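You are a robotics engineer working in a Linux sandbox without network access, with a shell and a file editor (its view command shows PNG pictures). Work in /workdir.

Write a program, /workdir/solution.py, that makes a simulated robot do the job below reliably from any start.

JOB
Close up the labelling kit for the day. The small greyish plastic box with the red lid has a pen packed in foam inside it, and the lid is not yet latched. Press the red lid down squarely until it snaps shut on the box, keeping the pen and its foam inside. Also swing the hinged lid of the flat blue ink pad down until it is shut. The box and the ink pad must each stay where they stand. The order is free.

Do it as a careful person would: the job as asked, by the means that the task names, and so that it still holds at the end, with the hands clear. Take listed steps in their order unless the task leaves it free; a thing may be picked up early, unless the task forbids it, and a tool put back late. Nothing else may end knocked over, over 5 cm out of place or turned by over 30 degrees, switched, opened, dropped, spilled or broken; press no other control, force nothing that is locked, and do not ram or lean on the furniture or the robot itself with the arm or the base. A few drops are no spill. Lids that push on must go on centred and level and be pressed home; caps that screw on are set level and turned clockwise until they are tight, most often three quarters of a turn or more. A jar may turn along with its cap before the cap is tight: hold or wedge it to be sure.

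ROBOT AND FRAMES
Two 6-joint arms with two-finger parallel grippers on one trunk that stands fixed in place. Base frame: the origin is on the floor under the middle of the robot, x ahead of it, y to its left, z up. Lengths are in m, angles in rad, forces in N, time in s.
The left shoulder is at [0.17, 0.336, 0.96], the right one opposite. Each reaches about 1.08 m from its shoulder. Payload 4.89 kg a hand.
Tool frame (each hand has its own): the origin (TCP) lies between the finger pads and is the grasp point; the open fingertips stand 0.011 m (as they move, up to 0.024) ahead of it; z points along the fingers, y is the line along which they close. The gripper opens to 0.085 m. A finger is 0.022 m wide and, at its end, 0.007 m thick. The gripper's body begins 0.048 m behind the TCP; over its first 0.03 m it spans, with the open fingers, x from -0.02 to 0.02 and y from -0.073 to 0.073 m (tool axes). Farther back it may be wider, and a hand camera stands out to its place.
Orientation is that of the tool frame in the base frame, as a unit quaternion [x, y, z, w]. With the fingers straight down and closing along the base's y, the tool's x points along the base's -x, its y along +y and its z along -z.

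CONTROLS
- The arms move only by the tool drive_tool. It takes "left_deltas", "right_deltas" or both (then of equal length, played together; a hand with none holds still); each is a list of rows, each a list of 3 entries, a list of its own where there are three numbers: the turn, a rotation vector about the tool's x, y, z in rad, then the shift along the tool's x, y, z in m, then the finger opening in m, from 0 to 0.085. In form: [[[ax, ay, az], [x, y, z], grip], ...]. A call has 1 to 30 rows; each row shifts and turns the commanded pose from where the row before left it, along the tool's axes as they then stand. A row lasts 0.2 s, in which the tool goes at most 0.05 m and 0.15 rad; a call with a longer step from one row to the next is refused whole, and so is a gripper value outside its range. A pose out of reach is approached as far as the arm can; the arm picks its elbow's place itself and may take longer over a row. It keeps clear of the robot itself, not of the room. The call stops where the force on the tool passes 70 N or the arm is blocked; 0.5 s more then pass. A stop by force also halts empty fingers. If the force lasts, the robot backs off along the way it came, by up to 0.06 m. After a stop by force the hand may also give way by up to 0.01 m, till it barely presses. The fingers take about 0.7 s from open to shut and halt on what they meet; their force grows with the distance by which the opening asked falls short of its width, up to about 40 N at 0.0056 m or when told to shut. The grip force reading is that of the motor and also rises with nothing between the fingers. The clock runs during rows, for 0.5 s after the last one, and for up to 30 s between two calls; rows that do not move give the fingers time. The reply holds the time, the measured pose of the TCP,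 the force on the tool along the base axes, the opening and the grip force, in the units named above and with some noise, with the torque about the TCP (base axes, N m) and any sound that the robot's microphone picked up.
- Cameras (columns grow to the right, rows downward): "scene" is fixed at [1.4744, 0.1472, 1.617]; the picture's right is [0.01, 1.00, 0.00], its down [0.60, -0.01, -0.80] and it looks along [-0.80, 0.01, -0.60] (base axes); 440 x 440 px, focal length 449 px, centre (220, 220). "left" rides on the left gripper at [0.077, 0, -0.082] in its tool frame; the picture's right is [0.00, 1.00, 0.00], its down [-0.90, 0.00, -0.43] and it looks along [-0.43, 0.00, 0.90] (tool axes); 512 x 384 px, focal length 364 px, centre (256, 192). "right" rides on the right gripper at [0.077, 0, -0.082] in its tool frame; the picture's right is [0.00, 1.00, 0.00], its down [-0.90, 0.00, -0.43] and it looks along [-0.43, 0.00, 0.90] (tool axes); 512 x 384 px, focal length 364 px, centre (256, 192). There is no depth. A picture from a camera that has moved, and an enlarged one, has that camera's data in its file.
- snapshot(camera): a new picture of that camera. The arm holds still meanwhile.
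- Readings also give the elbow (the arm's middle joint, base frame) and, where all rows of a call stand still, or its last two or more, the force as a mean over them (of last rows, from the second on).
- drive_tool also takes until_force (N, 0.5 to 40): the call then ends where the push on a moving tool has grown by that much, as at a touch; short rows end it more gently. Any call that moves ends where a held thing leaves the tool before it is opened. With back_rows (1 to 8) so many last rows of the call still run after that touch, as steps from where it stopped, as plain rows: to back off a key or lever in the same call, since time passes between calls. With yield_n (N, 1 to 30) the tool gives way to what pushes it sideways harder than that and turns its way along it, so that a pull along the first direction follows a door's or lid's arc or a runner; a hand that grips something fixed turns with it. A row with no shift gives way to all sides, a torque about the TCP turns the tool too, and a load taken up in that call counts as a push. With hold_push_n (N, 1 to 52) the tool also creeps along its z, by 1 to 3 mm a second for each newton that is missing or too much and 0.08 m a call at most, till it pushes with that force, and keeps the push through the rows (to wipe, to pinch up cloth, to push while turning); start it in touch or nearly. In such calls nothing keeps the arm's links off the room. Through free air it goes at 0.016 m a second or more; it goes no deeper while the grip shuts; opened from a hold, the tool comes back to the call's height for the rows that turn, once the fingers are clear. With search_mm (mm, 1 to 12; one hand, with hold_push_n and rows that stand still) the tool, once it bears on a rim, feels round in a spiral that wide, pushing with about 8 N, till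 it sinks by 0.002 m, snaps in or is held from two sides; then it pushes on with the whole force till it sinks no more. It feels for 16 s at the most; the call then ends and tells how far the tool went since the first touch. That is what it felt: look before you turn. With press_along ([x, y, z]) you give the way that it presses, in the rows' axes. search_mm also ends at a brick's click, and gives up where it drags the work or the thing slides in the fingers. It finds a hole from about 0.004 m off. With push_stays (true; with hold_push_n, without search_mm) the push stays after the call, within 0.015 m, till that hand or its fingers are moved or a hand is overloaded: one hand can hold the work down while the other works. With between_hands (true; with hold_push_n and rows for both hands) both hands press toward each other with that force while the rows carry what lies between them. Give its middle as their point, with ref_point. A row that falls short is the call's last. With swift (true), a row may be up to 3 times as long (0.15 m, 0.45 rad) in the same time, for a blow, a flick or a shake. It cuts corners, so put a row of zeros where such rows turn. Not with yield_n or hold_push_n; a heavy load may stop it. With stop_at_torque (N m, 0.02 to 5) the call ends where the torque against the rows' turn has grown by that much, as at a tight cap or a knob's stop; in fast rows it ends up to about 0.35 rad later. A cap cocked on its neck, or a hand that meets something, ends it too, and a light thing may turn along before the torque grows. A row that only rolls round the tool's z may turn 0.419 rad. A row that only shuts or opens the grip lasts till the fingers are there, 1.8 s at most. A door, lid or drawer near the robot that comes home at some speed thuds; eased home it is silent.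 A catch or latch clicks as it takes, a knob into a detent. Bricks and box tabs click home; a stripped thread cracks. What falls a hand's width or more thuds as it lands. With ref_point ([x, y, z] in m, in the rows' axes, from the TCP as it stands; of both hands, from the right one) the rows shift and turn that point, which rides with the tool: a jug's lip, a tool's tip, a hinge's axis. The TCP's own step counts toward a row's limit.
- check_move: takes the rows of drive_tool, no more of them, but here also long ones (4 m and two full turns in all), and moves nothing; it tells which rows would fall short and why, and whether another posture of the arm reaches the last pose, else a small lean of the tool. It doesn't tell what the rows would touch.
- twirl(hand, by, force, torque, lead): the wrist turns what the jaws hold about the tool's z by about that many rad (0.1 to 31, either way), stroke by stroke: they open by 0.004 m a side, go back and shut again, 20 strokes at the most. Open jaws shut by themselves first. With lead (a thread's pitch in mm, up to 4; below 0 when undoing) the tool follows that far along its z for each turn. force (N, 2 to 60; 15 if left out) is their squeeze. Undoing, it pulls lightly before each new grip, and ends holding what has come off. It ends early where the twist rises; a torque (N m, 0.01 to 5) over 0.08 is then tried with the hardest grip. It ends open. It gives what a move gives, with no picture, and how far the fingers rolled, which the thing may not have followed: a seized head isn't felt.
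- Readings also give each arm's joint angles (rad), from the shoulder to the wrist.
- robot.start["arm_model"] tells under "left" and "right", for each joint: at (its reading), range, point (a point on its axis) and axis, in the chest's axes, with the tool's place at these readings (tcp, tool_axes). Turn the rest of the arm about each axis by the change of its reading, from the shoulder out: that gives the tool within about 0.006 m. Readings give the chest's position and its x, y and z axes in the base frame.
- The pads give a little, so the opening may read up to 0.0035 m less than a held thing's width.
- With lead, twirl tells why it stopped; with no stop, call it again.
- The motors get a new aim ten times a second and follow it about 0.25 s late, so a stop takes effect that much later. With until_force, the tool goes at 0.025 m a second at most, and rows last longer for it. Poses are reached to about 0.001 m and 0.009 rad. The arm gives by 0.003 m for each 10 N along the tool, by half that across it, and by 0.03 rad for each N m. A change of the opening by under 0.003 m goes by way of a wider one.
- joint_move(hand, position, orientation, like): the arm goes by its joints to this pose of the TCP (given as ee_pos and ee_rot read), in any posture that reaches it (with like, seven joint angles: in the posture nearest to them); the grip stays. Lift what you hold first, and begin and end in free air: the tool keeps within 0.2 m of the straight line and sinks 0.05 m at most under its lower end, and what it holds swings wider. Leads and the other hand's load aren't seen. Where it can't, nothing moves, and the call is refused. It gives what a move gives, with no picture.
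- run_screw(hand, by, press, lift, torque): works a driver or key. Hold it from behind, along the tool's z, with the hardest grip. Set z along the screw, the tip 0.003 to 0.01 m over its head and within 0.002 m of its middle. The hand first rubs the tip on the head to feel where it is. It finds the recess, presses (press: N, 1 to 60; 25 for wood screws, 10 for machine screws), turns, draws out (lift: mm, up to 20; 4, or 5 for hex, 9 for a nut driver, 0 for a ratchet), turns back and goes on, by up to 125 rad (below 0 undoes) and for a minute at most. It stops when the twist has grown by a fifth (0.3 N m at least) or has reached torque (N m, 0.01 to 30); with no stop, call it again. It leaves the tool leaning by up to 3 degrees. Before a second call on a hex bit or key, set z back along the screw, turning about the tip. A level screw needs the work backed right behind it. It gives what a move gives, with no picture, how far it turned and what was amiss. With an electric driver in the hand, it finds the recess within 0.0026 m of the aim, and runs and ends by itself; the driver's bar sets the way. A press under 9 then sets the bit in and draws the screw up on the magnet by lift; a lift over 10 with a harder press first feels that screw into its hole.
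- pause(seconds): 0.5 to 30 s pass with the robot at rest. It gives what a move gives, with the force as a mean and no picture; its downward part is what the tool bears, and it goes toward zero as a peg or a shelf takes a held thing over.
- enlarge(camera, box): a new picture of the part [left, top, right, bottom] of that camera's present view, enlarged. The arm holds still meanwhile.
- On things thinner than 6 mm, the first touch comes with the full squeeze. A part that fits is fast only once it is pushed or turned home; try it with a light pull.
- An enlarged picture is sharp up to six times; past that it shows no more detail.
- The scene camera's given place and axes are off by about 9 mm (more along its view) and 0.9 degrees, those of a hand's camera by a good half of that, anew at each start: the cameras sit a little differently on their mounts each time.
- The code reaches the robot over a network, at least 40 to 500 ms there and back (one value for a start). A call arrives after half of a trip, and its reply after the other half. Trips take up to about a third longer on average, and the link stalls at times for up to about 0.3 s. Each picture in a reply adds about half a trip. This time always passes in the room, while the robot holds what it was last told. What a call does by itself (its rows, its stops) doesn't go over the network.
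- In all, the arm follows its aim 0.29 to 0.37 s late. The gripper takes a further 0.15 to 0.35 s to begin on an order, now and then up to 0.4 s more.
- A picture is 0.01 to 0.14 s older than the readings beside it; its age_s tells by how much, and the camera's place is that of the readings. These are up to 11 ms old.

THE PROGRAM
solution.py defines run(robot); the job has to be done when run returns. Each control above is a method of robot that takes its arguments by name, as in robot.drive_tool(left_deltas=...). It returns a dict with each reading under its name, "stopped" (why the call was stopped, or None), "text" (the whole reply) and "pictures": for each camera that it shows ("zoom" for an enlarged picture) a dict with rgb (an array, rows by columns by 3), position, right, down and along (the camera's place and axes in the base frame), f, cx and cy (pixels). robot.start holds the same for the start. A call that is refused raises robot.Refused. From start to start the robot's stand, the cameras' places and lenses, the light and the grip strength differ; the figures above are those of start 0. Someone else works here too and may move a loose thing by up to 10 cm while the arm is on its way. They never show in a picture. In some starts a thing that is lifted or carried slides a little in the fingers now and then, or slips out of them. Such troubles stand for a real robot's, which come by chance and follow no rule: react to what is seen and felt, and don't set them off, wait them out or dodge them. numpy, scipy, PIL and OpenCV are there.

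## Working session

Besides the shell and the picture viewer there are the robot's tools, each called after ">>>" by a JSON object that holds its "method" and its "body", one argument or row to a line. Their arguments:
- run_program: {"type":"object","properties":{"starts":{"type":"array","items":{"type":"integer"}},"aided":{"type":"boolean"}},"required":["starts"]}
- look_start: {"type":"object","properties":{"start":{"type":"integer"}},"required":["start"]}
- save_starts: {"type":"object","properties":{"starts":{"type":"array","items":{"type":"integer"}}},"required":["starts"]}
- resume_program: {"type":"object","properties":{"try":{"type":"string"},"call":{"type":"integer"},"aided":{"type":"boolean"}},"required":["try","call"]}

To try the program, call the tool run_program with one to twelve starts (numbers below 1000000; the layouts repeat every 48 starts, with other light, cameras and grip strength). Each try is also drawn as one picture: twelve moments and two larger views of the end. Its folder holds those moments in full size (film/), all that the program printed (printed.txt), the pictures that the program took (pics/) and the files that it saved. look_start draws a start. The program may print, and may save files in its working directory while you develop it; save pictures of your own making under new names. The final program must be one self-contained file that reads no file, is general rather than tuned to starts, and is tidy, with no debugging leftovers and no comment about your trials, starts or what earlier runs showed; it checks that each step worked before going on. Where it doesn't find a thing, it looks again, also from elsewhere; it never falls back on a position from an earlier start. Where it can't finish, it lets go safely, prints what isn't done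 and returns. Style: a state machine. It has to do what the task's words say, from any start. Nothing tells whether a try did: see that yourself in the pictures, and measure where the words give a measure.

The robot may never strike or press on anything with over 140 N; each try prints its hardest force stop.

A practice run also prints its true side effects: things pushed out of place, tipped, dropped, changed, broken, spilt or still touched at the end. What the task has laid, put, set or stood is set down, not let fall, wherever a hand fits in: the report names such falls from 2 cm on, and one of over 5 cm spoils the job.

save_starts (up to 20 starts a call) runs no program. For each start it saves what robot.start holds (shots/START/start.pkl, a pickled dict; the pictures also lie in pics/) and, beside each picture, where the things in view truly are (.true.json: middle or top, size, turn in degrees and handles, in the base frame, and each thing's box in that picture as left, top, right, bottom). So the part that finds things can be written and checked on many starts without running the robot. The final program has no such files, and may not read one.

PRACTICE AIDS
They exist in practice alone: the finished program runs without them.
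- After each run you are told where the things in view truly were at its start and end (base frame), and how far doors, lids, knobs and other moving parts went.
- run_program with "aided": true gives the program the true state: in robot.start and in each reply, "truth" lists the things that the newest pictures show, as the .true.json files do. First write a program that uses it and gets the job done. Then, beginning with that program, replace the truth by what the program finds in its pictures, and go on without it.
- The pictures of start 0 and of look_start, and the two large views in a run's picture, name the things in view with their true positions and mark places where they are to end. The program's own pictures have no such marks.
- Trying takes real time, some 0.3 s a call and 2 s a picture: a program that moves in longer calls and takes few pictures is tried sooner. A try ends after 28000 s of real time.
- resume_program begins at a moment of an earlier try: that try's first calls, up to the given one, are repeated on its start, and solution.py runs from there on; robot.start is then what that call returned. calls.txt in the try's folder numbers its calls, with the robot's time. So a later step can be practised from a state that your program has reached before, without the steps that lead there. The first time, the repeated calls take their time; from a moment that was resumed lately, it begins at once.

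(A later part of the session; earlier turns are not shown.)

>>> {"method": "run_program", "body": {
  "starts": [13],
  "aided": true
}}

```text
start 13: the program ran to its end; ended at 49 s after 27 calls; force stops 0; side effects: none; picture: runs/009_start13/film.png
truly, at the start (base frame, m): food box middle [0.82, 0.1, 0.931], turned -90.0 degrees; ink pad lid middle [0.776, -0.22, 0.943], turned to 105.1 degrees (shut 0.0, open 180.0); ink pad middle [0.724, -0.22, 0.907], turned -90.0 degrees; lid middle [0.819, 0.1, 0.959], turned -90.0 degrees; pen middle [0.82, 0.1, 0.911], turned -90.0 degrees; sponge middle [0.88, 0.065, 0.917]
truly, at the end (base frame, m): food box middle [0.82, 0.1, 0.93], turned -88.0 degrees; ink pad lid middle [0.776, -0.22, 0.943], turned to 105.1 degrees (shut 0.0, open 180.0); ink pad middle [0.724, -0.22, 0.907], turned -90.0 degrees; lid middle [0.82, 0.1, 0.959], turned -88.0 degrees; sponge middle [0.88, 0.066, 0.914]; pen middle [0.82, 0.1, 0.919], turned -88.0 degrees; tin middle [1.022, 0.309, 0.912], turned -90.0 degrees; tin middle [1.008, 0.392, 0.912], turned -63.0 degrees; salve tin middle [1.016, 0.236, 0.912], turned -70.0 degrees; salve tin middle [1.024, 0.159, 0.912], turned -3.0 degrees; kitchen scale tare button middle [0.969, -0.325, 0.919], slid to -0.0 (shut 0.0, open 0.002); spoon middle [1.04, -0.125, 0.909], turned 2.0 degrees; tin middle [1.089, 0.307, 0.912], turned -7.0 degrees; paper towel middle [1.088, 0.288, 0.9]; tin middle [1.095, 0.374, 0.912], turned 48.0 degrees; salve tin middle [1.093, 0.236, 0.912], turned 64.0 degrees
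truly, parts that move: ink pad lid turns from 0 (shut) to 180 (open) degrees: 105.1 at the start, 105.1 to 105.1 on the way, 105.1 at the end; kitchen scale tare button slides from 0 (shut) to 2 (open) mm: -0 at the start, -0 to -0 on the way, -0 at the end
 [-24.3 -20.   -4.4] F [-0.4, 13.6, 0.3] T [0.14, -0.02, 0.11] o 0.0 None [] []
        | food box [0.821, 0.101, 0.931] [0.9, 0.962] 1 -88.0  | lid [0.821, 0.101, 0.96] [0.951, 0.969] 1 -88.0  | sponge [0.882, 0.067, 0.917] 0.933    | pen [0.822, 0.101, 0.918] [0.913, 0.923] 1 -88.0 
39.7 left [0.8124, 0.2022, 0.9795] [-24.1 -20.   -4.4] F [0.6, 15.5, -0.7] T [0.21, -0.01, 0.09] o 0.0 None [] []
        | food box [0.822, 0.101, 0.932] [0.9, 0.963] 1 -88.0  | lid [0.821, 0.101, 0.961] [0.951, 0.971] 1 -88.0  | sponge [0.882, 0.067, 0.917] 0.934    | pen [0.822, 0.101, 0.919] [0.914, 0.925] 1 -88.0 
40.8 left [0.8123, 0.2023, 0.9824] [-24.1 -20.   -4.4] F [0.1, 14.7, -0.7] T [0.18, 0.02, 0.09] o 0.0 None [] []
        | food box [0.822, 0.101, 0.934] [0.902, 0.966] 1 -88.0  | lid [0.821, 0.101, 0.963] [0.953, 0.973] 1 -88.0  | pen [0.822, 0.101, 0.922] [0.916, 0.928] 1 -88.0  | sponge [0.882, 0.067, 0.918] 0.935   
41.9 left [0.812, 0.202, 0.985] [-24.1 -20.   -4.4] F [0.1, 17.1, 0.2] T [0.15, -0.04, 0.12] o 0.0 None [] []
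        | food box [0.822, 0.101, 0.937] [0.904, 0.969] 1 -88.0  | lid [0.821, 0.101, 0.966] [0.955, 0.976] 1 -88.0  | pen [0.822, 0.101, 0.925] [0.919, 0.93] 1 -88.0  | sponge [0.882, 0.067, 0.92] 0.938   
43.0 left [0.8128, 0.202, 0.9859] [-24.1 -20.   -4.4] F [1.0, 15.5, -0.3] T [0.15, 0.0, 0.11] o 0.0 None [] []
        | food box [0.822, 0.101, 0.938] [0.907, 0.97] 1 -88.0  | lid [0.822, 0.101, 0.967] [0.958, 0.977] 1 -88.0  | pen [0.822, 0.101, 0.927] [0.921, 0.932] 1 -88.0  | sponge [0.882, 0.067, 0.922] 0.939   
44.7 left [0.8125, 0.202, 0.9784] [-24.1 -20.   -4.3] F [0.5, 16.8, 0.9] T [0.16, 0.01, 0.12] o 0.0 None [] []
        | food box [0.822, 0.101, 0.931] [0.9, 0.962] 1 -88.0  | lid [0.822, 0.101, 0.96] [0.951, 0.969] 1 -88.0  | pen [0.822, 0.101, 0.919] [0.914, 0.925] 0 -88.0  | sponge [0.882, 0.067, 0.914] 0.932   
46.8 left [0.8108, 0.2188, 0.9767] [-25.3 -19.9  -4.6] F [-0.3, -0.2, -0.2] T [0.01, 0.05, 0.05] o 0.0 None [] []
        | food box [0.82, 0.1, 0.93] [0.9, 0.961] 0 -88.0  | lid [0.82, 0.1, 0.959] [0.951, 0.968] 0 -88.0  | sponge [0.88, 0.066, 0.914] 0.93    | pen [0.82, 0.1, 0.919] [0.914, 0.925] 0 -88.0 
48.5 left [0.8149, 0.3117, 1.0682] [-25.3 -19.5  -4.5] F [1.1, 0.4, -0.6] T [0.02, -0.02, -0.01] o 0.0 None [] []
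        | food box [0.82, 0.1, 0.93] [0.9, 0.961] 0 -88.0  | lid [0.82, 0.1, 0.959] [0.951, 0.968] 0 -88.0  | sponge [0.88, 0.066, 0.914] 0.93    | pen [0.82, 0.1, 0.919] [0.914, 0.925] 0 -88.0
```

```bash
cd /workdir && d=$(ls -d runs/* | tail -1); cat $d/printed.txt | sed 's/| pen.*//; s/stopped in row[^[]*/STOP /; s/stopped in row.*//; s/ T \[[^]]*\]//' | cut -c1-170
```

```text
2.4 left [0.6757, 0.1001, 1.091] [  0.1 -54.7   0.2] F [0.5, 0.2, 0.0] o 0.0 None [] []
        | food box [0.82, 0.1, 0.931] [0.9, 0.962] 1 -90.0  | lid [0.819, 0.1, 0.959] [0.95, 0.968] 1 -90.0  
6.5 left [0.8126, 0.2228, 1.07] [-24.7 -20.2  -4.5] F [-0.1, -0.1, 0.9] o 0.0 None [] []
        | food box [0.82, 0.1, 0.931] [0.9, 0.962] 1 -90.0  | lid [0.819, 0.1, 0.959] [0.95, 0.968] 1 -90.0  | sponge [0.88, 0.065, 0.917] 0.934    
8.4 left [0.8119, 0.227, 0.9779] [-24.7 -19.6  -4.5] F [-0.2, -0.3, 0.3] o 0.0 None [] []
        | food box [0.82, 0.1, 0.931] [0.9, 0.962] 1 -90.0  | lid [0.819, 0.1, 0.959] [0.95, 0.968] 1 -90.0  | sponge [0.88, 0.065, 0.917] 0.934    
10.9 left [0.8137, 0.2023, 0.9775] [-24.7 -19.6  -4.4] F [0.8, 0.1, 0.1] o 0.0 None [] []
        | food box [0.82, 0.1, 0.931] [0.9, 0.962] 1 -90.0  | lid [0.819, 0.1, 0.959] [0.95, 0.968] 1 -90.0  | sponge [0.88, 0.065, 0.917] 0.934    
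12.5 left [0.8123, 0.2024, 0.9778] [-24.3 -19.7  -4.2] F [-0.2, 13.2, 0.9] o 0.0 None [] []
        | food box [0.821, 0.1, 0.931] [0.9, 0.961] 1 -89.0  | lid [0.82, 0.101, 0.959] [0.95, 0.968] 1 -89.0  | sponge [0.881, 0.066, 0.917] 0.934    
13.6 left [0.812, 0.2022, 0.9795] [-24.1 -19.7  -4.2] F [-0.6, 16.0, 0.1] o 0.0 None [] []
        | food box [0.821, 0.1, 0.931] [0.9, 0.962] 1 -89.0  | lid [0.82, 0.101, 0.961] [0.952, 0.971] 1 -88.0  | sponge [0.881, 0.066, 0.917] 0.934    
14.7 left [0.812, 0.202, 0.9821] [-24.  -19.7  -4.2] F [0.9, 16.6, 1.0] o 0.0 None [] []
        | food box [0.821, 0.1, 0.931] [0.9, 0.962] 1 -89.0  | lid [0.82, 0.101, 0.964] [0.955, 0.973] 1 -88.0  | sponge [0.881, 0.066, 0.917] 0.934    
15.8 left [0.812, 0.2022, 0.984] [-24.1 -19.7  -4.2] F [-0.3, 15.2, 0.4] o 0.0 None [] []
        | food box [0.821, 0.1, 0.931] [0.9, 0.962] 1 -89.0  | lid [0.82, 0.101, 0.966] [0.956, 0.975] 1 -88.0  | sponge [0.881, 0.066, 0.917] 0.934    
16.9 left [0.8119, 0.2025, 0.9855] [-24.1 -19.7  -4.2] F [0.1, 14.6, -0.3] o 0.0 None [] []
        | food box [0.821, 0.101, 0.931] [0.9, 0.962] 1 -88.0  | lid [0.821, 0.101, 0.967] [0.958, 0.977] 1 -88.0  | sponge [0.881, 0.066, 0.917] 0.934    
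18.6 left [0.8123, 0.2024, 0.9793] [-24.3 -19.7  -4.2] F [-0.3, 15.4, 3.1] o 0.0 None [] []
        | food box [0.821, 0.101, 0.931] [0.9, 0.962] 0 -88.0  | lid [0.821, 0.101, 0.961] [0.952, 0.97] 1 -88.0  | sponge [0.881, 0.066, 0.917] 0.934    
21.0 left [0.8109, 0.2178, 0.9742] [-25.1 -19.7  -4.3] F [0.0, -0.3, -0.1] o 0.0 None [] []
        | food box [0.82, 0.1, 0.931] [0.9, 0.962] 1 -89.0  | lid [0.82, 0.101, 0.961] [0.952, 0.97] 1 -89.0  | sponge [0.881, 0.066, 0.917] 0.935    
22.7 left [0.8138, 0.3124, 1.0692] [-25.2 -19.7  -4.3] F [-0.2, 0.5, 0.3] o 0.0 None [] []
        | food box [0.82, 0.1, 0.931] [0.9, 0.962] 1 -89.0  | lid [0.82, 0.101, 0.961] [0.952, 0.97] 1 -89.0  | sponge [0.881, 0.066, 0.917] 0.935    
24.6 left [0.8251, 0.1003, 1.0228] [ 0.2 -9.9 -0.2] F [-0.5, -0.4, -0.2] o 0.0 None [] []
28.8 left [0.8276, 0.0992, 0.9898] [ 0.1 -9.8 -0.2] F [-2.0, 0.8, 1.5] o 0.0 STOP ['heard: snap', "
        | food box [0.821, 0.1, 0.931] [0.9, 0.962] 0 -89.0  | lid [0.821, 0.1, 0.96] [0.951, 0.969] 0 -89.0  
29.9 left [0.8263, 0.0997, 1.0233] [  0.1 -10.3   0.3] F [-0.5, 0.8, -0.1] o 0.0 None [] []
31.7 left [0.813, 0.2274, 1.0696] [-24.9 -19.6  -4.6] F [-0.7, -0.2, 0.5] o 0.0 None [] []
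        | food box [0.821, 0.1, 0.931] [0.9, 0.962] 1 -89.0  | lid [0.82, 0.1, 0.96] [0.951, 0.969] 1 -89.0  | sponge [0.881, 0.065, 0.917] 0.934    
33.8 left [0.8136, 0.2239, 0.976] [-24.7 -19.5  -4.2] F [0.0, -0.6, 0.3] o 0.0 None [] []
        | food box [0.821, 0.1, 0.931] [0.9, 0.962] 1 -89.0  | lid [0.82, 0.1, 0.96] [0.951, 0.969] 1 -89.0  | sponge [0.881, 0.065, 0.917] 0.934    
36.8 left [0.8127, 0.2018, 0.9777] [-24.6 -19.5  -4.1] F [-0.5, 1.8, -0.6] o 0.0 None [] []
        | food box [0.821, 0.1, 0.931] [0.9, 0.962] 1 -89.0  | lid [0.82, 0.1, 0.96] [0.951, 0.969] 1 -89.0  | sponge [0.881, 0.065, 0.917] 0.934    
38.5 left [0.8116, 0.2021, 0.9781] [-24.3 -20.   -4.4] F [-0.4, 13.6, 0.3] o 0.0 None [] []
        | food box [0.821, 0.101, 0.931] [0.9, 0.962] 1 -88.0  | lid [0.821, 0.101, 0.96] [0.951, 0.969] 1 -88.0  | sponge [0.882, 0.067, 0.917] 0.933    
39.7 left [0.8124, 0.2022, 0.9795] [-24.1 -20.   -4.4] F [0.6, 15.5, -0.7] o 0.0 None [] []
        | food box [0.822, 0.101, 0.932] [0.9, 0.963] 1 -88.0  | lid [0.821, 0.101, 0.961] [0.951, 0.971] 1 -88.0  | sponge [0.882, 0.067, 0.917] 0.934    
40.8 left [0.8123, 0.2023, 0.9824] [-24.1 -20.   -4.4] F [0.1, 14.7, -0.7] o 0.0 None [] []
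        | food box [0.822, 0.101, 0.934] [0.902, 0.966] 1 -88.0  | lid [0.821, 0.101, 0.963] [0.953, 0.973] 1 -88.0  
41.9 left [0.812, 0.202, 0.985] [-24.1 -20.   -4.4] F [0.1, 17.1, 0.2] o 0.0 None [] []
        | food box [0.822, 0.101, 0.937] [0.904, 0.969] 1 -88.0  | lid [0.821, 0.101, 0.966] [0.955, 0.976] 1 -88.0  
43.0 left [0.8128, 0.202, 0.9859] [-24.1 -20.   -4.4] F [1.0, 15.5, -0.3] o 0.0 None [] []
        | food box [0.822, 0.101, 0.938] [0.907, 0.97] 1 -88.0  | lid [0.822, 0.101, 0.967] [0.958, 0.977] 1 -88.0  
44.7 left [0.8125, 0.202, 0.9784] [-24.1 -20.   -4.3] F [0.5, 16.8, 0.9] o 0.0 None [] []
        | food box [0.822, 0.101, 0.931] [0.9, 0.962] 1 -88.0  | lid [0.822, 0.101, 0.96] [0.951, 0.969] 1 -88.0  
46.8 left [0.8108, 0.2188, 0.9767] [-25.3 -19.9  -4.6] F [-0.3, -0.2, -0.2] o 0.0 None [] []
        | food box [0.82, 0.1, 0.93] [0.9, 0.961] 0 -88.0  | lid [0.82, 0.1, 0.959] [0.951, 0.968] 0 -88.0  | sponge [0.88, 0.066, 0.914] 0.93    
48.5 left [0.8149, 0.3117, 1.0682] [-25.3 -19.5  -4.5] F [1.1, 0.4, -0.6] o 0.0 None [] []
        | food box [0.82, 0.1, 0.93] [0.9, 0.961] 0 -88.0  | lid [0.82, 0.1, 0.959] [0.951, 0.968] 0 -88.0  | sponge [0.88, 0.066, 0.914] 0.93    
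```

>>> {"method": "save_starts", "body": {
  "starts": [36,37,38,39,40,41,42,43,44,45,46,47]
}}

```text
shots/36: start.pkl, pics/000_scene.true.json, pics/000_right.true.json, pics/000_left.true.json
shots/37: start.pkl, pics/000_scene.true.json, pics/000_right.true.json, pics/000_left.true.json
shots/38: start.pkl, pics/000_scene.true.json, pics/000_right.true.json, pics/000_left.true.json
shots/39: start.pkl, pics/000_scene.true.json, pics/000_right.true.json, pics/000_left.true.json
shots/40: start.pkl, pics/000_scene.true.json, pics/000_right.true.json, pics/000_left.true.json
shots/41: start.pkl, pics/000_scene.true.json, pics/000_right.true.json, pics/000_left.true.json
shots/42: start.pkl, pics/000_scene.true.json, pics/000_right.true.json, pics/000_left.true.json
shots/43: start.pkl, pics/000_scene.true.json, pics/000_right.true.json, pics/000_left.true.json
shots/44: start.pkl, pics/000_scene.true.json, pics/000_right.true.json, pics/000_left.true.json
shots/45: start.pkl, pics/000_scene.true.json, pics/000_right.true.json, pics/000_left.true.json
shots/46: start.pkl, pics/000_scene.true.json, pics/000_right.true.json, pics/000_left.true.json
shots/47: start.pkl, pics/000_scene.true.json, pics/000_right.true.json, pics/000_left.true.json
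```

```bash
cd /workdir && cat > dev/masks.py <<'E'
import pickle,json,sys,numpy as np,cv2,glob
from PIL import Image,ImageDraw
def masks(rgb):
    hsv=cv2.cvtColor(cv2.GaussianBlur(rgb,(0,0),0.7).astype(np.float32)/255,cv2.COLOR_RGB2HSV)
    h,s,v=hsv[...,0],hsv[...,1],hsv[...,2]
    red=((h<12)|(h>340))&(s>0.4)&(v>0.12)
    blue=(h>212)&(h<265)&(s>0.3)&(v>0.08)
    return red,blue,hsv
if __name__=='__main__':
    ims=[]
    for s in range(48):
        d=pickle.load(open(f'shots/{s}/start.pkl','rb'))
        rgb=d['pictures']['scene']['rgb']; red,blue,hsv=masks(rgb)
        out=(rgb*0.5).astype(np.uint8); out[red]=(255,0,0); out[blue]=(0,160,255)
        t={x['name']:x for x in json.load(open(f'shots/{s}/pics/000_scene.true.json'))['things']}
        line=f"{s} piv {t['ink pad lid']['pivot']} {t['ink pad lid']['now']}"
        for m in (red,blue):
            n,lab,st,_=cv2.connectedComponentsWithStats(m.astype(np.uint8))
            k=1+np.argsort(-st[1:,4]); q=hsv[lab==k[0]]; hh=(q[:,0]+90)%360-90
            line+=f" | {st[k[:3],4]} h{np.percentile(hh,[2,50,98]).round()} s{np.percentile(q[:,1],[2,50]).round(2)} v{np.percentile(q[:,2],[2,50]).round(2)}"
        if s%3==0 or s>=36: print(line)
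        ims.append(cv2.resize(out,(220,220),interpolation=cv2.INTER_AREA))
    Image.fromarray(np.vstack([np.hstack(ims[i:i+8]) for i in range(0,48,8)])).save('dev/m.png')
E
python3 dev/masks.py
```

```text
0 piv [0.86, -0.12, 0.908] 105.1 | [3699] h[ 2.  3. 10.] s[0.45 0.6 ] v[0.29 0.61] | [1524] h[222. 226. 234.] s[0.32 0.42] v[0.14 0.27]
3 piv [0.81, -0.17, 0.908] 105.1 | [6740   56   31] h[3. 3. 9.] s[0.5  0.66] v[0.64 0.81] | [1808   12    7] h[225. 234. 240.] s[0.3  0.37] v[0.31 0.35]
6 piv [0.86, -0.12, 0.908] 105.1 | [6997   40   16] h[ 3.  4. 10.] s[0.55 0.7 ] v[0.5  0.63] | [1313  776] h[227. 235. 240.] s[0.3  0.37] v[0.23 0.24]
9 piv [0.81, -0.17, 0.908] 105.1 | [6369   47   25] h[ 2.  3. 10.] s[0.49 0.68] v[0.44 0.57] | [1168  709] h[227. 237. 240.] s[0.3  0.37] v[0.23 0.25]
12 piv [0.86, -0.12, 0.908] 105.1 | [2425] h[ 4.  5. 11.] s[0.54 0.67] v[0.33 0.72] | [911 114  11] h[224. 226. 234.] s[0.31 0.53] v[0.1  0.35]
15 piv [0.81, -0.17, 0.908] 105.1 | [3063] h[ 2.  3. 11.] s[0.43 0.58] v[0.32 0.65] | [1047    3] h[227. 233. 240.] s[0.3  0.34] v[0.26 0.32]
18 piv [0.86, -0.12, 0.908] 105.1 | [6599   55   35] h[1. 2. 8.] s[0.47 0.63] v[0.44 0.64] | [1794   17] h[224. 231. 238.] s[0.31 0.4 ] v[0.25 0.29]
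21 piv [0.81, -0.17, 0.908] 105.1 | [8648] h[2. 3. 9.] s[0.45 0.66] v[0.26 0.62] | [2161    8    3] h[224. 228. 235.] s[0.31 0.4 ] v[0.17 0.27]
24 piv [0.76, -0.22, 0.908] 105.1 | [4091] h[ 3.  4. 10.] s[0.48 0.64] v[0.35 0.73] | [3255 2086] h[224. 231. 236.] s[0.3  0.35] v[0.29 0.34]
27 piv [0.76, -0.17, 0.908] 105.1 | [7457   70] h[1. 2. 8.] s[0.47 0.67] v[0.36 0.54] | [2242] h[224. 228. 238.] s[0.33 0.49] v[0.21 0.27]
30 piv [0.76, -0.17, 0.908] 105.1 | [6224   53   33] h[0. 1. 6.] s[0.44 0.61] v[0.51 0.67] | [1566    1] h[225. 231. 236.] s[0.31 0.38] v[0.27 0.31]
33 piv [0.76, -0.17, 0.908] 105.1 | [2567] h[ 3.  4. 11.] s[0.4  0.56] v[0.34 0.71] | [1132    9    1] h[227. 236. 245.] s[0.3  0.34] v[0.27 0.31]
36 piv [0.86, -0.17, 0.908] 105.1 | [6846   44   10] h[1. 2. 8.] s[0.46 0.57] v[0.42 0.7 ] | [1688] h[225. 229. 236.] s[0.32 0.42] v[0.24 0.34]
37 piv [0.76, -0.17, 0.908] 105.1 | [4732] h[ 2.  3. 10.] s[0.43 0.6 ] v[0.27 0.64] | [1394] h[225. 234. 240.] s[0.31 0.41] v[0.24 0.26]
38 piv [0.86, -0.17, 0.908] 105.1 | [5458   36   21] h[2. 3. 9.] s[0.51 0.67] v[0.45 0.6 ] | [916 596   5] h[227. 235. 240.] s[0.3  0.36] v[0.23 0.25]
39 piv [0.76, -0.17, 0.908] 105.1 | [3264] h[ 4.  5. 10.] s[0.5  0.62] v[0.31 0.58] | [1413  699    5] h[226. 234. 240.] s[0.3  0.34] v[0.18 0.21]
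40 piv [0.86, -0.17, 0.908] 105.1 | [5834   33   13] h[1. 3. 8.] s[0.46 0.58] v[0.34 0.6 ] | [541 448 114] h[234. 238. 243.] s[0.3  0.32] v[0.26 0.27]
41 piv [0.76, -0.17, 0.908] 105.1 | [4101] h[1. 2. 8.] s[0.47 0.62] v[0.3  0.57] | [3451 1383] h[225. 232. 235.] s[0.3  0.36] v[0.2  0.29]
42 piv [0.86, -0.17, 0.908] 105.1 | [6954   48   21] h[1. 2. 8.] s[0.46 0.59] v[0.36 0.56] | [1776   12] h[224. 228. 233.] s[0.31 0.41] v[0.24 0.27]
43 piv [0.76, -0.17, 0.908] 105.1 | [9183   53   22] h[1. 1. 7.] s[0.44 0.54] v[0.44 0.72] | [2031    1] h[226. 230. 236.] s[0.33 0.41] v[0.3  0.35]
44 piv [0.86, -0.17, 0.908] 105.1 | [2646   19    5] h[1. 2. 8.] s[0.45 0.64] v[0.35 0.57] | [991] h[224. 228. 236.] s[0.33 0.46] v[0.24 0.31]
45 piv [0.76, -0.17, 0.908] 105.1 | [9175] h[-2.  0.  7.] s[0.41 0.55] v[0.25 0.56] | [3080    2    1] h[225. 229. 236.] s[0.31 0.44] v[0.16 0.26]
46 piv [0.86, -0.17, 0.908] 105.1 | [3685] h[ 4.  5. 11.] s[0.52 0.68] v[0.32 0.65] | [1643 1339    1] h[221. 224. 228.] s[0.35 0.65] v[0.14 0.31]
47 piv [0.86, -0.17, 0.908] 105.1 | [2013    5] h[ 3.  4. 11.] s[0.44 0.59] v[0.31 0.58] | [529] h[224. 228. 235.] s[0.3  0.37] v[0.23 0.3 ]
```

View /workdir/dev/m.png

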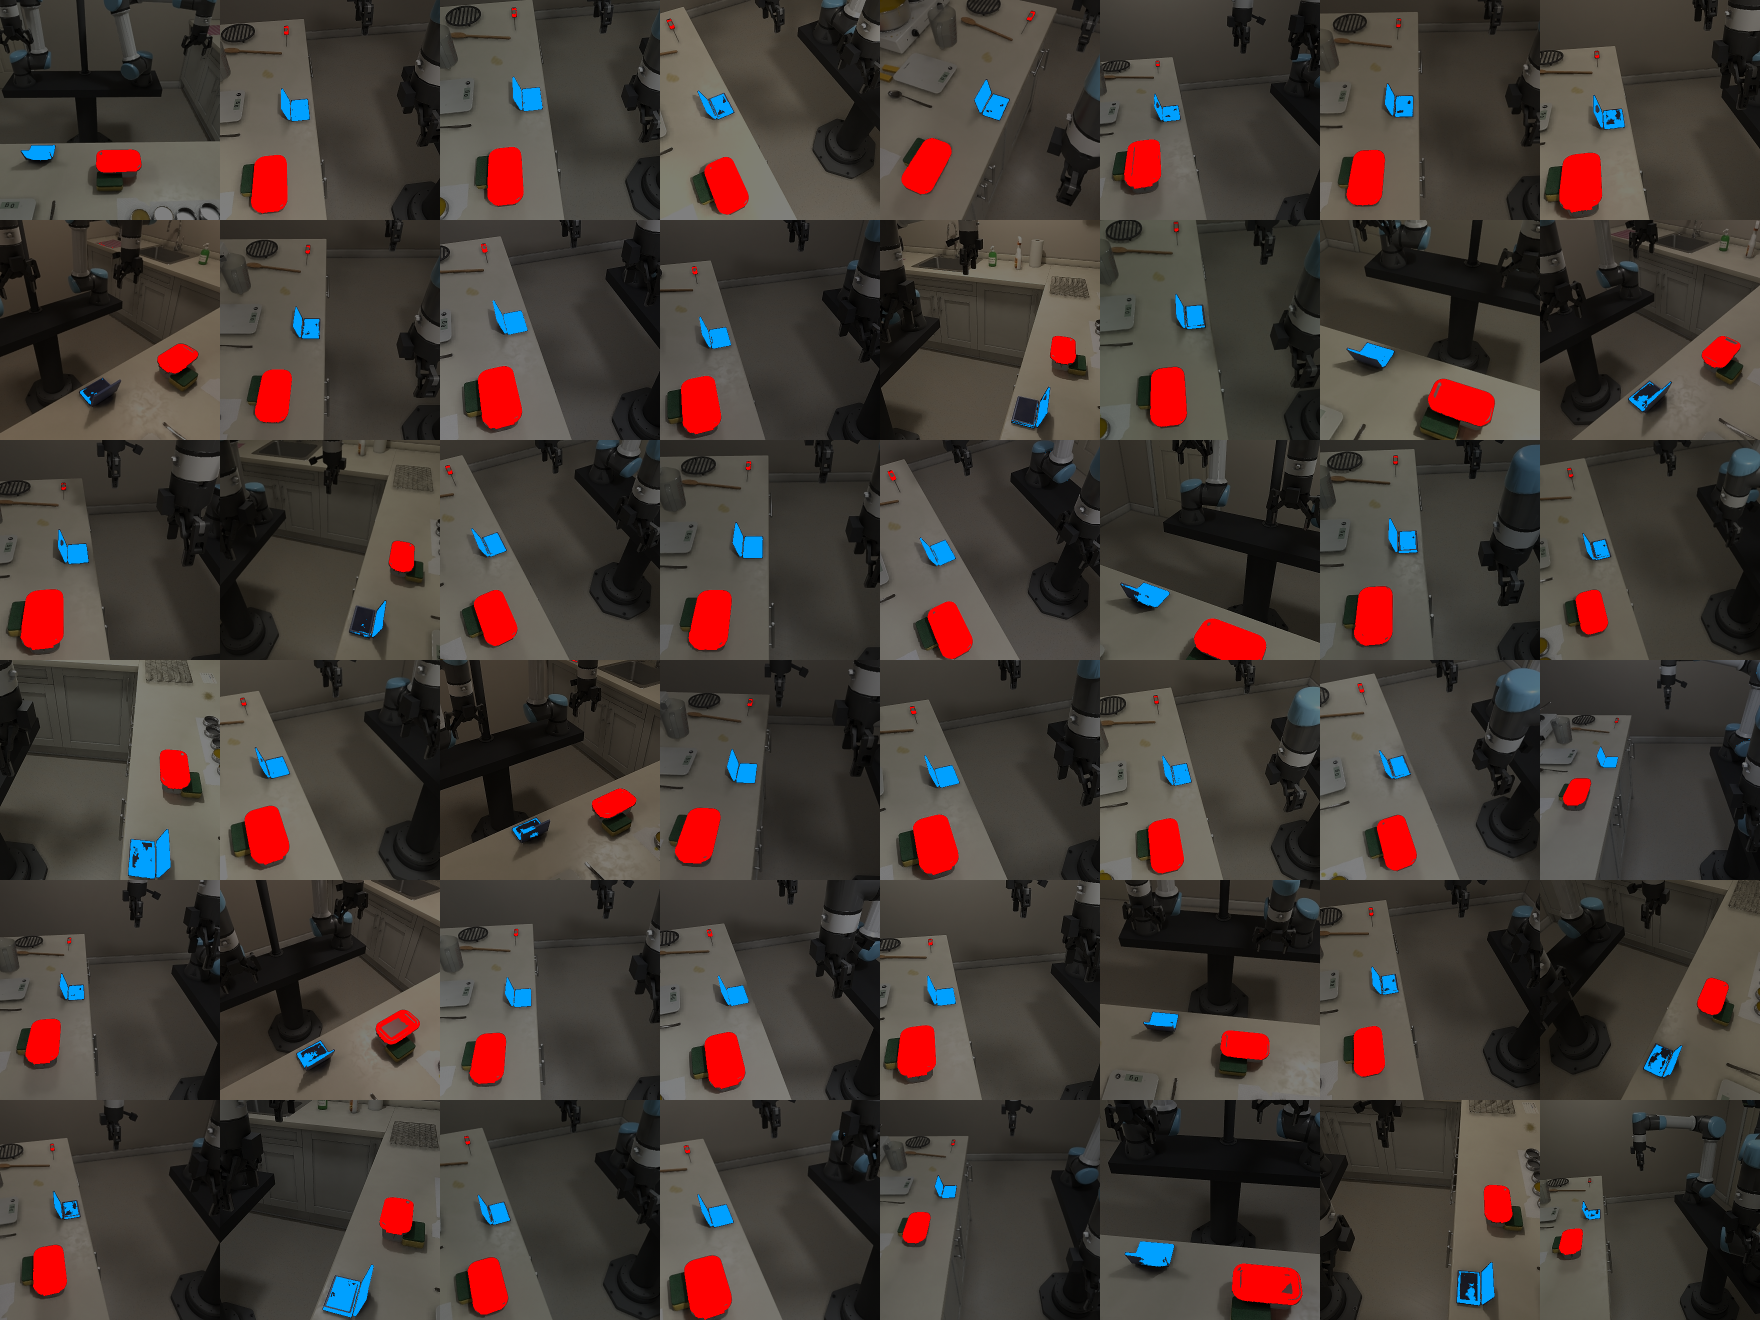

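```bash
cd /workdir && cat > dev/shapefit.py <<'E'
import numpy as np, cv2, json, glob
from PIL import Image
from scipy.optimize import least_squares
from scipy.spatial.transform import Rotation as Rot
def load(f):
    p=json.load(open(f[:-4]+'.json')); p={k:(np.array(v) if isinstance(v,list) else v) for k,v in p.items()}
    p['rgb']=np.array(Image.open(f).convert('RGB')); return p
def wb(rgb):
    x=cv2.GaussianBlur(rgb,(0,0),0.7).astype(np.float32)
    flat=x[::4,::4].reshape(-1,3); lum=flat.min(1)
    w=np.median(flat[lum>=np.percentile(lum,75)],0)
    return x*(w.mean()/w)/255
def mask(rgb,kind):
    h,s,v=cv2.split(cv2.cvtColor(wb(rgb),cv2.COLOR_RGB2HSV))
    if kind=='red': m=((h<14)|(h>335))&(s>0.35)&(v>0.1)
    else: m=(h>212)&(h<265)&(s>0.33)&(v>0.08)
    return cv2.morphologyEx(m.astype(np.uint8),cv2.MORPH_OPEN,np.ones((2,2),np.uint8),anchor=(0,0)) if 0 else m.astype(np.uint8)
def contour(p,kind,cut=None):
    m=mask(p['rgb'],kind)
    c=cv2.morphologyEx(m,cv2.MORPH_CLOSE,np.ones((9,9),np.uint8))
    n,lab,st,_=cv2.connectedComponentsWithStats(c); k=1+np.argmax(st[1:,4])
    cs,_=cv2.findContours(((lab==k)).astype(np.uint8),cv2.RETR_EXTERNAL,cv2.CHAIN_APPROX_NONE)
    pts=np.vstack(cs)[:,0]; H,W=m.shape
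    ok=(pts[:,0]>2)&(pts[:,1]>2)&(pts[:,0]<W-3)&(pts[:,1]<(cut or H-3))&(m[pts[:,1],pts[:,0]]>0)
    return pts[ok][::3]+0.5
def proj(p,P):
    d=P-p['position']; z=d@p['along']
    return np.stack([p['cx']+p['f']*(d@p['right'])/z,p['cy']+p['f']*(d@p['down'])/z],1)
def sd(parts,p,pts):
    out=[]
    for P in parts:
        q=proj(p,P); q=q[cv2.convexHull(q.astype(np.float32),returnPoints=False)[:,0]]
        e=np.roll(q,-1,0)-q; n=np.stack([e[:,1],-e[:,0]],1)/(np.linalg.norm(e,axis=1)[:,None]+1e-9)
        out.append((pts@n.T-(n*q).sum(1)).max(1))
    return np.min(out,0)+0.5
def rr(a,b,r,z):
    t=np.linspace(0,np.pi/2,6); c=np.stack([a-r+r*np.cos(t),b-r+r*np.sin(t),0*t+z],1)
    return np.vstack([c*[i,j,1] for i in(1,-1) for j in(1,-1)])
def blk(x,y,z): return np.array([[a,b,c] for a in x for b in y for c in z])
def lid(s):
    a,b,r,z0,z1,ch,cz,ty,tx,tz0,tz1=s
    return [np.vstack([rr(a,b,r,z0),rr(a,b,r,z1-cz),rr(a-ch,b-ch,r-ch,z1)]),blk((-tx,tx),(ty-0.002,ty),(tz0,tz1)),blk((-tx,tx),(-ty+0.002,-ty),(tz0,tz1))]
def pad(s,th):
    bx0,bx1,by,bz,u0,u1,ly,n0,n1=s
    L=blk((-u0,-u1),(-ly,ly),(n0,n1))@Rot.from_euler('y',th).as_matrix().T+[0,0,0.008]
    return [blk((bx0,bx1),(-by,by),(0,bz)),L]
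def camerr(p,e):
    A=np.stack([p['right'],p['down'],p['along']],1); B=A@Rot.from_rotvec(e[3:]).as_matrix()
    q=dict(p); q['position']=p['position']+A@e[:3]; q['right'],q['down'],q['along']=B.T; return q
if __name__=='__main__':
    R3,R4,R5,R7=[glob.glob(f'runs/{n}*')[0]+'/pics/' for n in('003','004','005','007')]
    sets={'red':[(R3+'002_left.png',0,[0.9193,0.2,0.9],None),(R3+'005_left.png',0,[0.9193,0.2,0.9],None),(R3+'010_zoom.png',2,[0.9193,0.2,0.9],None),
      (R4+'003_zoom.png',1,[0.8693,0.2,0.9],None),(R4+'008_zoom.png',1,[0.8693,0.2,0.9],None),(R4+'013_left.png',1,[0.8693,0.2,0.9],232),(R4+'062_left.png',1,[0.8683,0.2,0.9005],None)],
      'blue':[(R3+'008_right.png',0,[0.86,-0.12,0.9,105.1],None),(R3+'009_zoom.png',0,[0.86,-0.12,0.9,105.1],None),(R3+'011_zoom.png',2,[0.86,-0.12,0.9,105.1],None),
      (R7+'003_zoom.png',1,[0.81,-0.12,0.9,105.1],None),(R7+'008_right.png',1,[0.81,-0.12,0.9,105.1],None),(R7+'034_right.png',1,[0.8092,-0.1207,0.9,0],None),(R7+'037_zoom.png',1,[0.8092,-0.1207,0.9,0],None)]}
    ims=[]
    for kind,s0 in(('red',[0.049,0.085,0.025,0.0505,0.0675,0.004,0.004,0.087,0.022,0.043,0.062]),('blue',[-0.074,-0.002,0.053,0.0135,0.002,0.075,0.054,0.0,0.009])):
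        D=[(load(f),g,np.array(t),c) for f,g,t,c in sets[kind]]; C=[contour(p,kind,c) for p,g,t,c in D]; n=len(s0)
        def parts(x,t): return [P+t[:3] for P in(lid(x[:n]) if kind=='red' else pad(x[:n],np.radians(t[3])))]
        def res(x):
            E=x[n:].reshape(3,6)
            return np.concatenate([sd(parts(x,t),camerr(p,E[g]),c)*364/p['f']*(3 if g==2 else 1) for (p,g,t,_),c in zip(D,C)]+[(E/([0.004]*3+[0.006]*3)).ravel(),(x[:n]-s0)/0.003])
        o=least_squares(res,np.r_[s0,np.zeros(18)],loss='soft_l1',x_scale=0.001,diff_step=None)
        print(kind,o.x[:n].round(4),'\n',o.x[n:].reshape(3,6).round(4),np.median(abs(o.fun)))
        for (p,g,t,_),c in zip(D,C):
            im=p['rgb'].copy()
            for P in parts(o.x,t):
                q=proj(camerr(p,o.x[n:].reshape(3,6)[g]),P)-0.5; cv2.polylines(im,[(cv2.convexHull(q.astype(np.float32))*16).astype(np.int32)],True,(0,255,0),1,cv2.LINE_AA,4)
            for u,v in c.astype(int): im[v,u]=(255,255,0)
            ims.append(cv2.resize(im,(400,300),interpolation=cv2.INTER_AREA))
    ims+=[ims[0]*0]*2
    Image.fromarray(np.vstack([np.hstack(ims[i:i+4]) for i in range(0,16,4)])).save('dev/m.png')
E
python3 dev/shapefit.py
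```

```text
red [0.0494 0.086  0.0299 0.0498 0.0685 0.0052 0.0023 0.0861 0.0251 0.04
 0.0525] 
 [[-0.0046  0.0034 -0.0112  0.0058  0.0001 -0.0176]
 [-0.0112 -0.0024 -0.008  -0.0045 -0.0013 -0.0026]
 [ 0.0003  0.007  -0.03    0.0152  0.0149  0.0017]] 0.39503119302338124
blue [-0.0729 -0.0034  0.0524  0.0112  0.0022  0.0737  0.0535 -0.0002  0.0067] 
 [[ 0.0034 -0.0051  0.0096  0.0021  0.0003 -0.0012]
 [-0.0025  0.0021 -0.0001  0.0014 -0.0042  0.0063]
 [ 0.0013 -0.0032 -0.0093 -0.0003  0.0138  0.0011]] 0.24274422458000722
```

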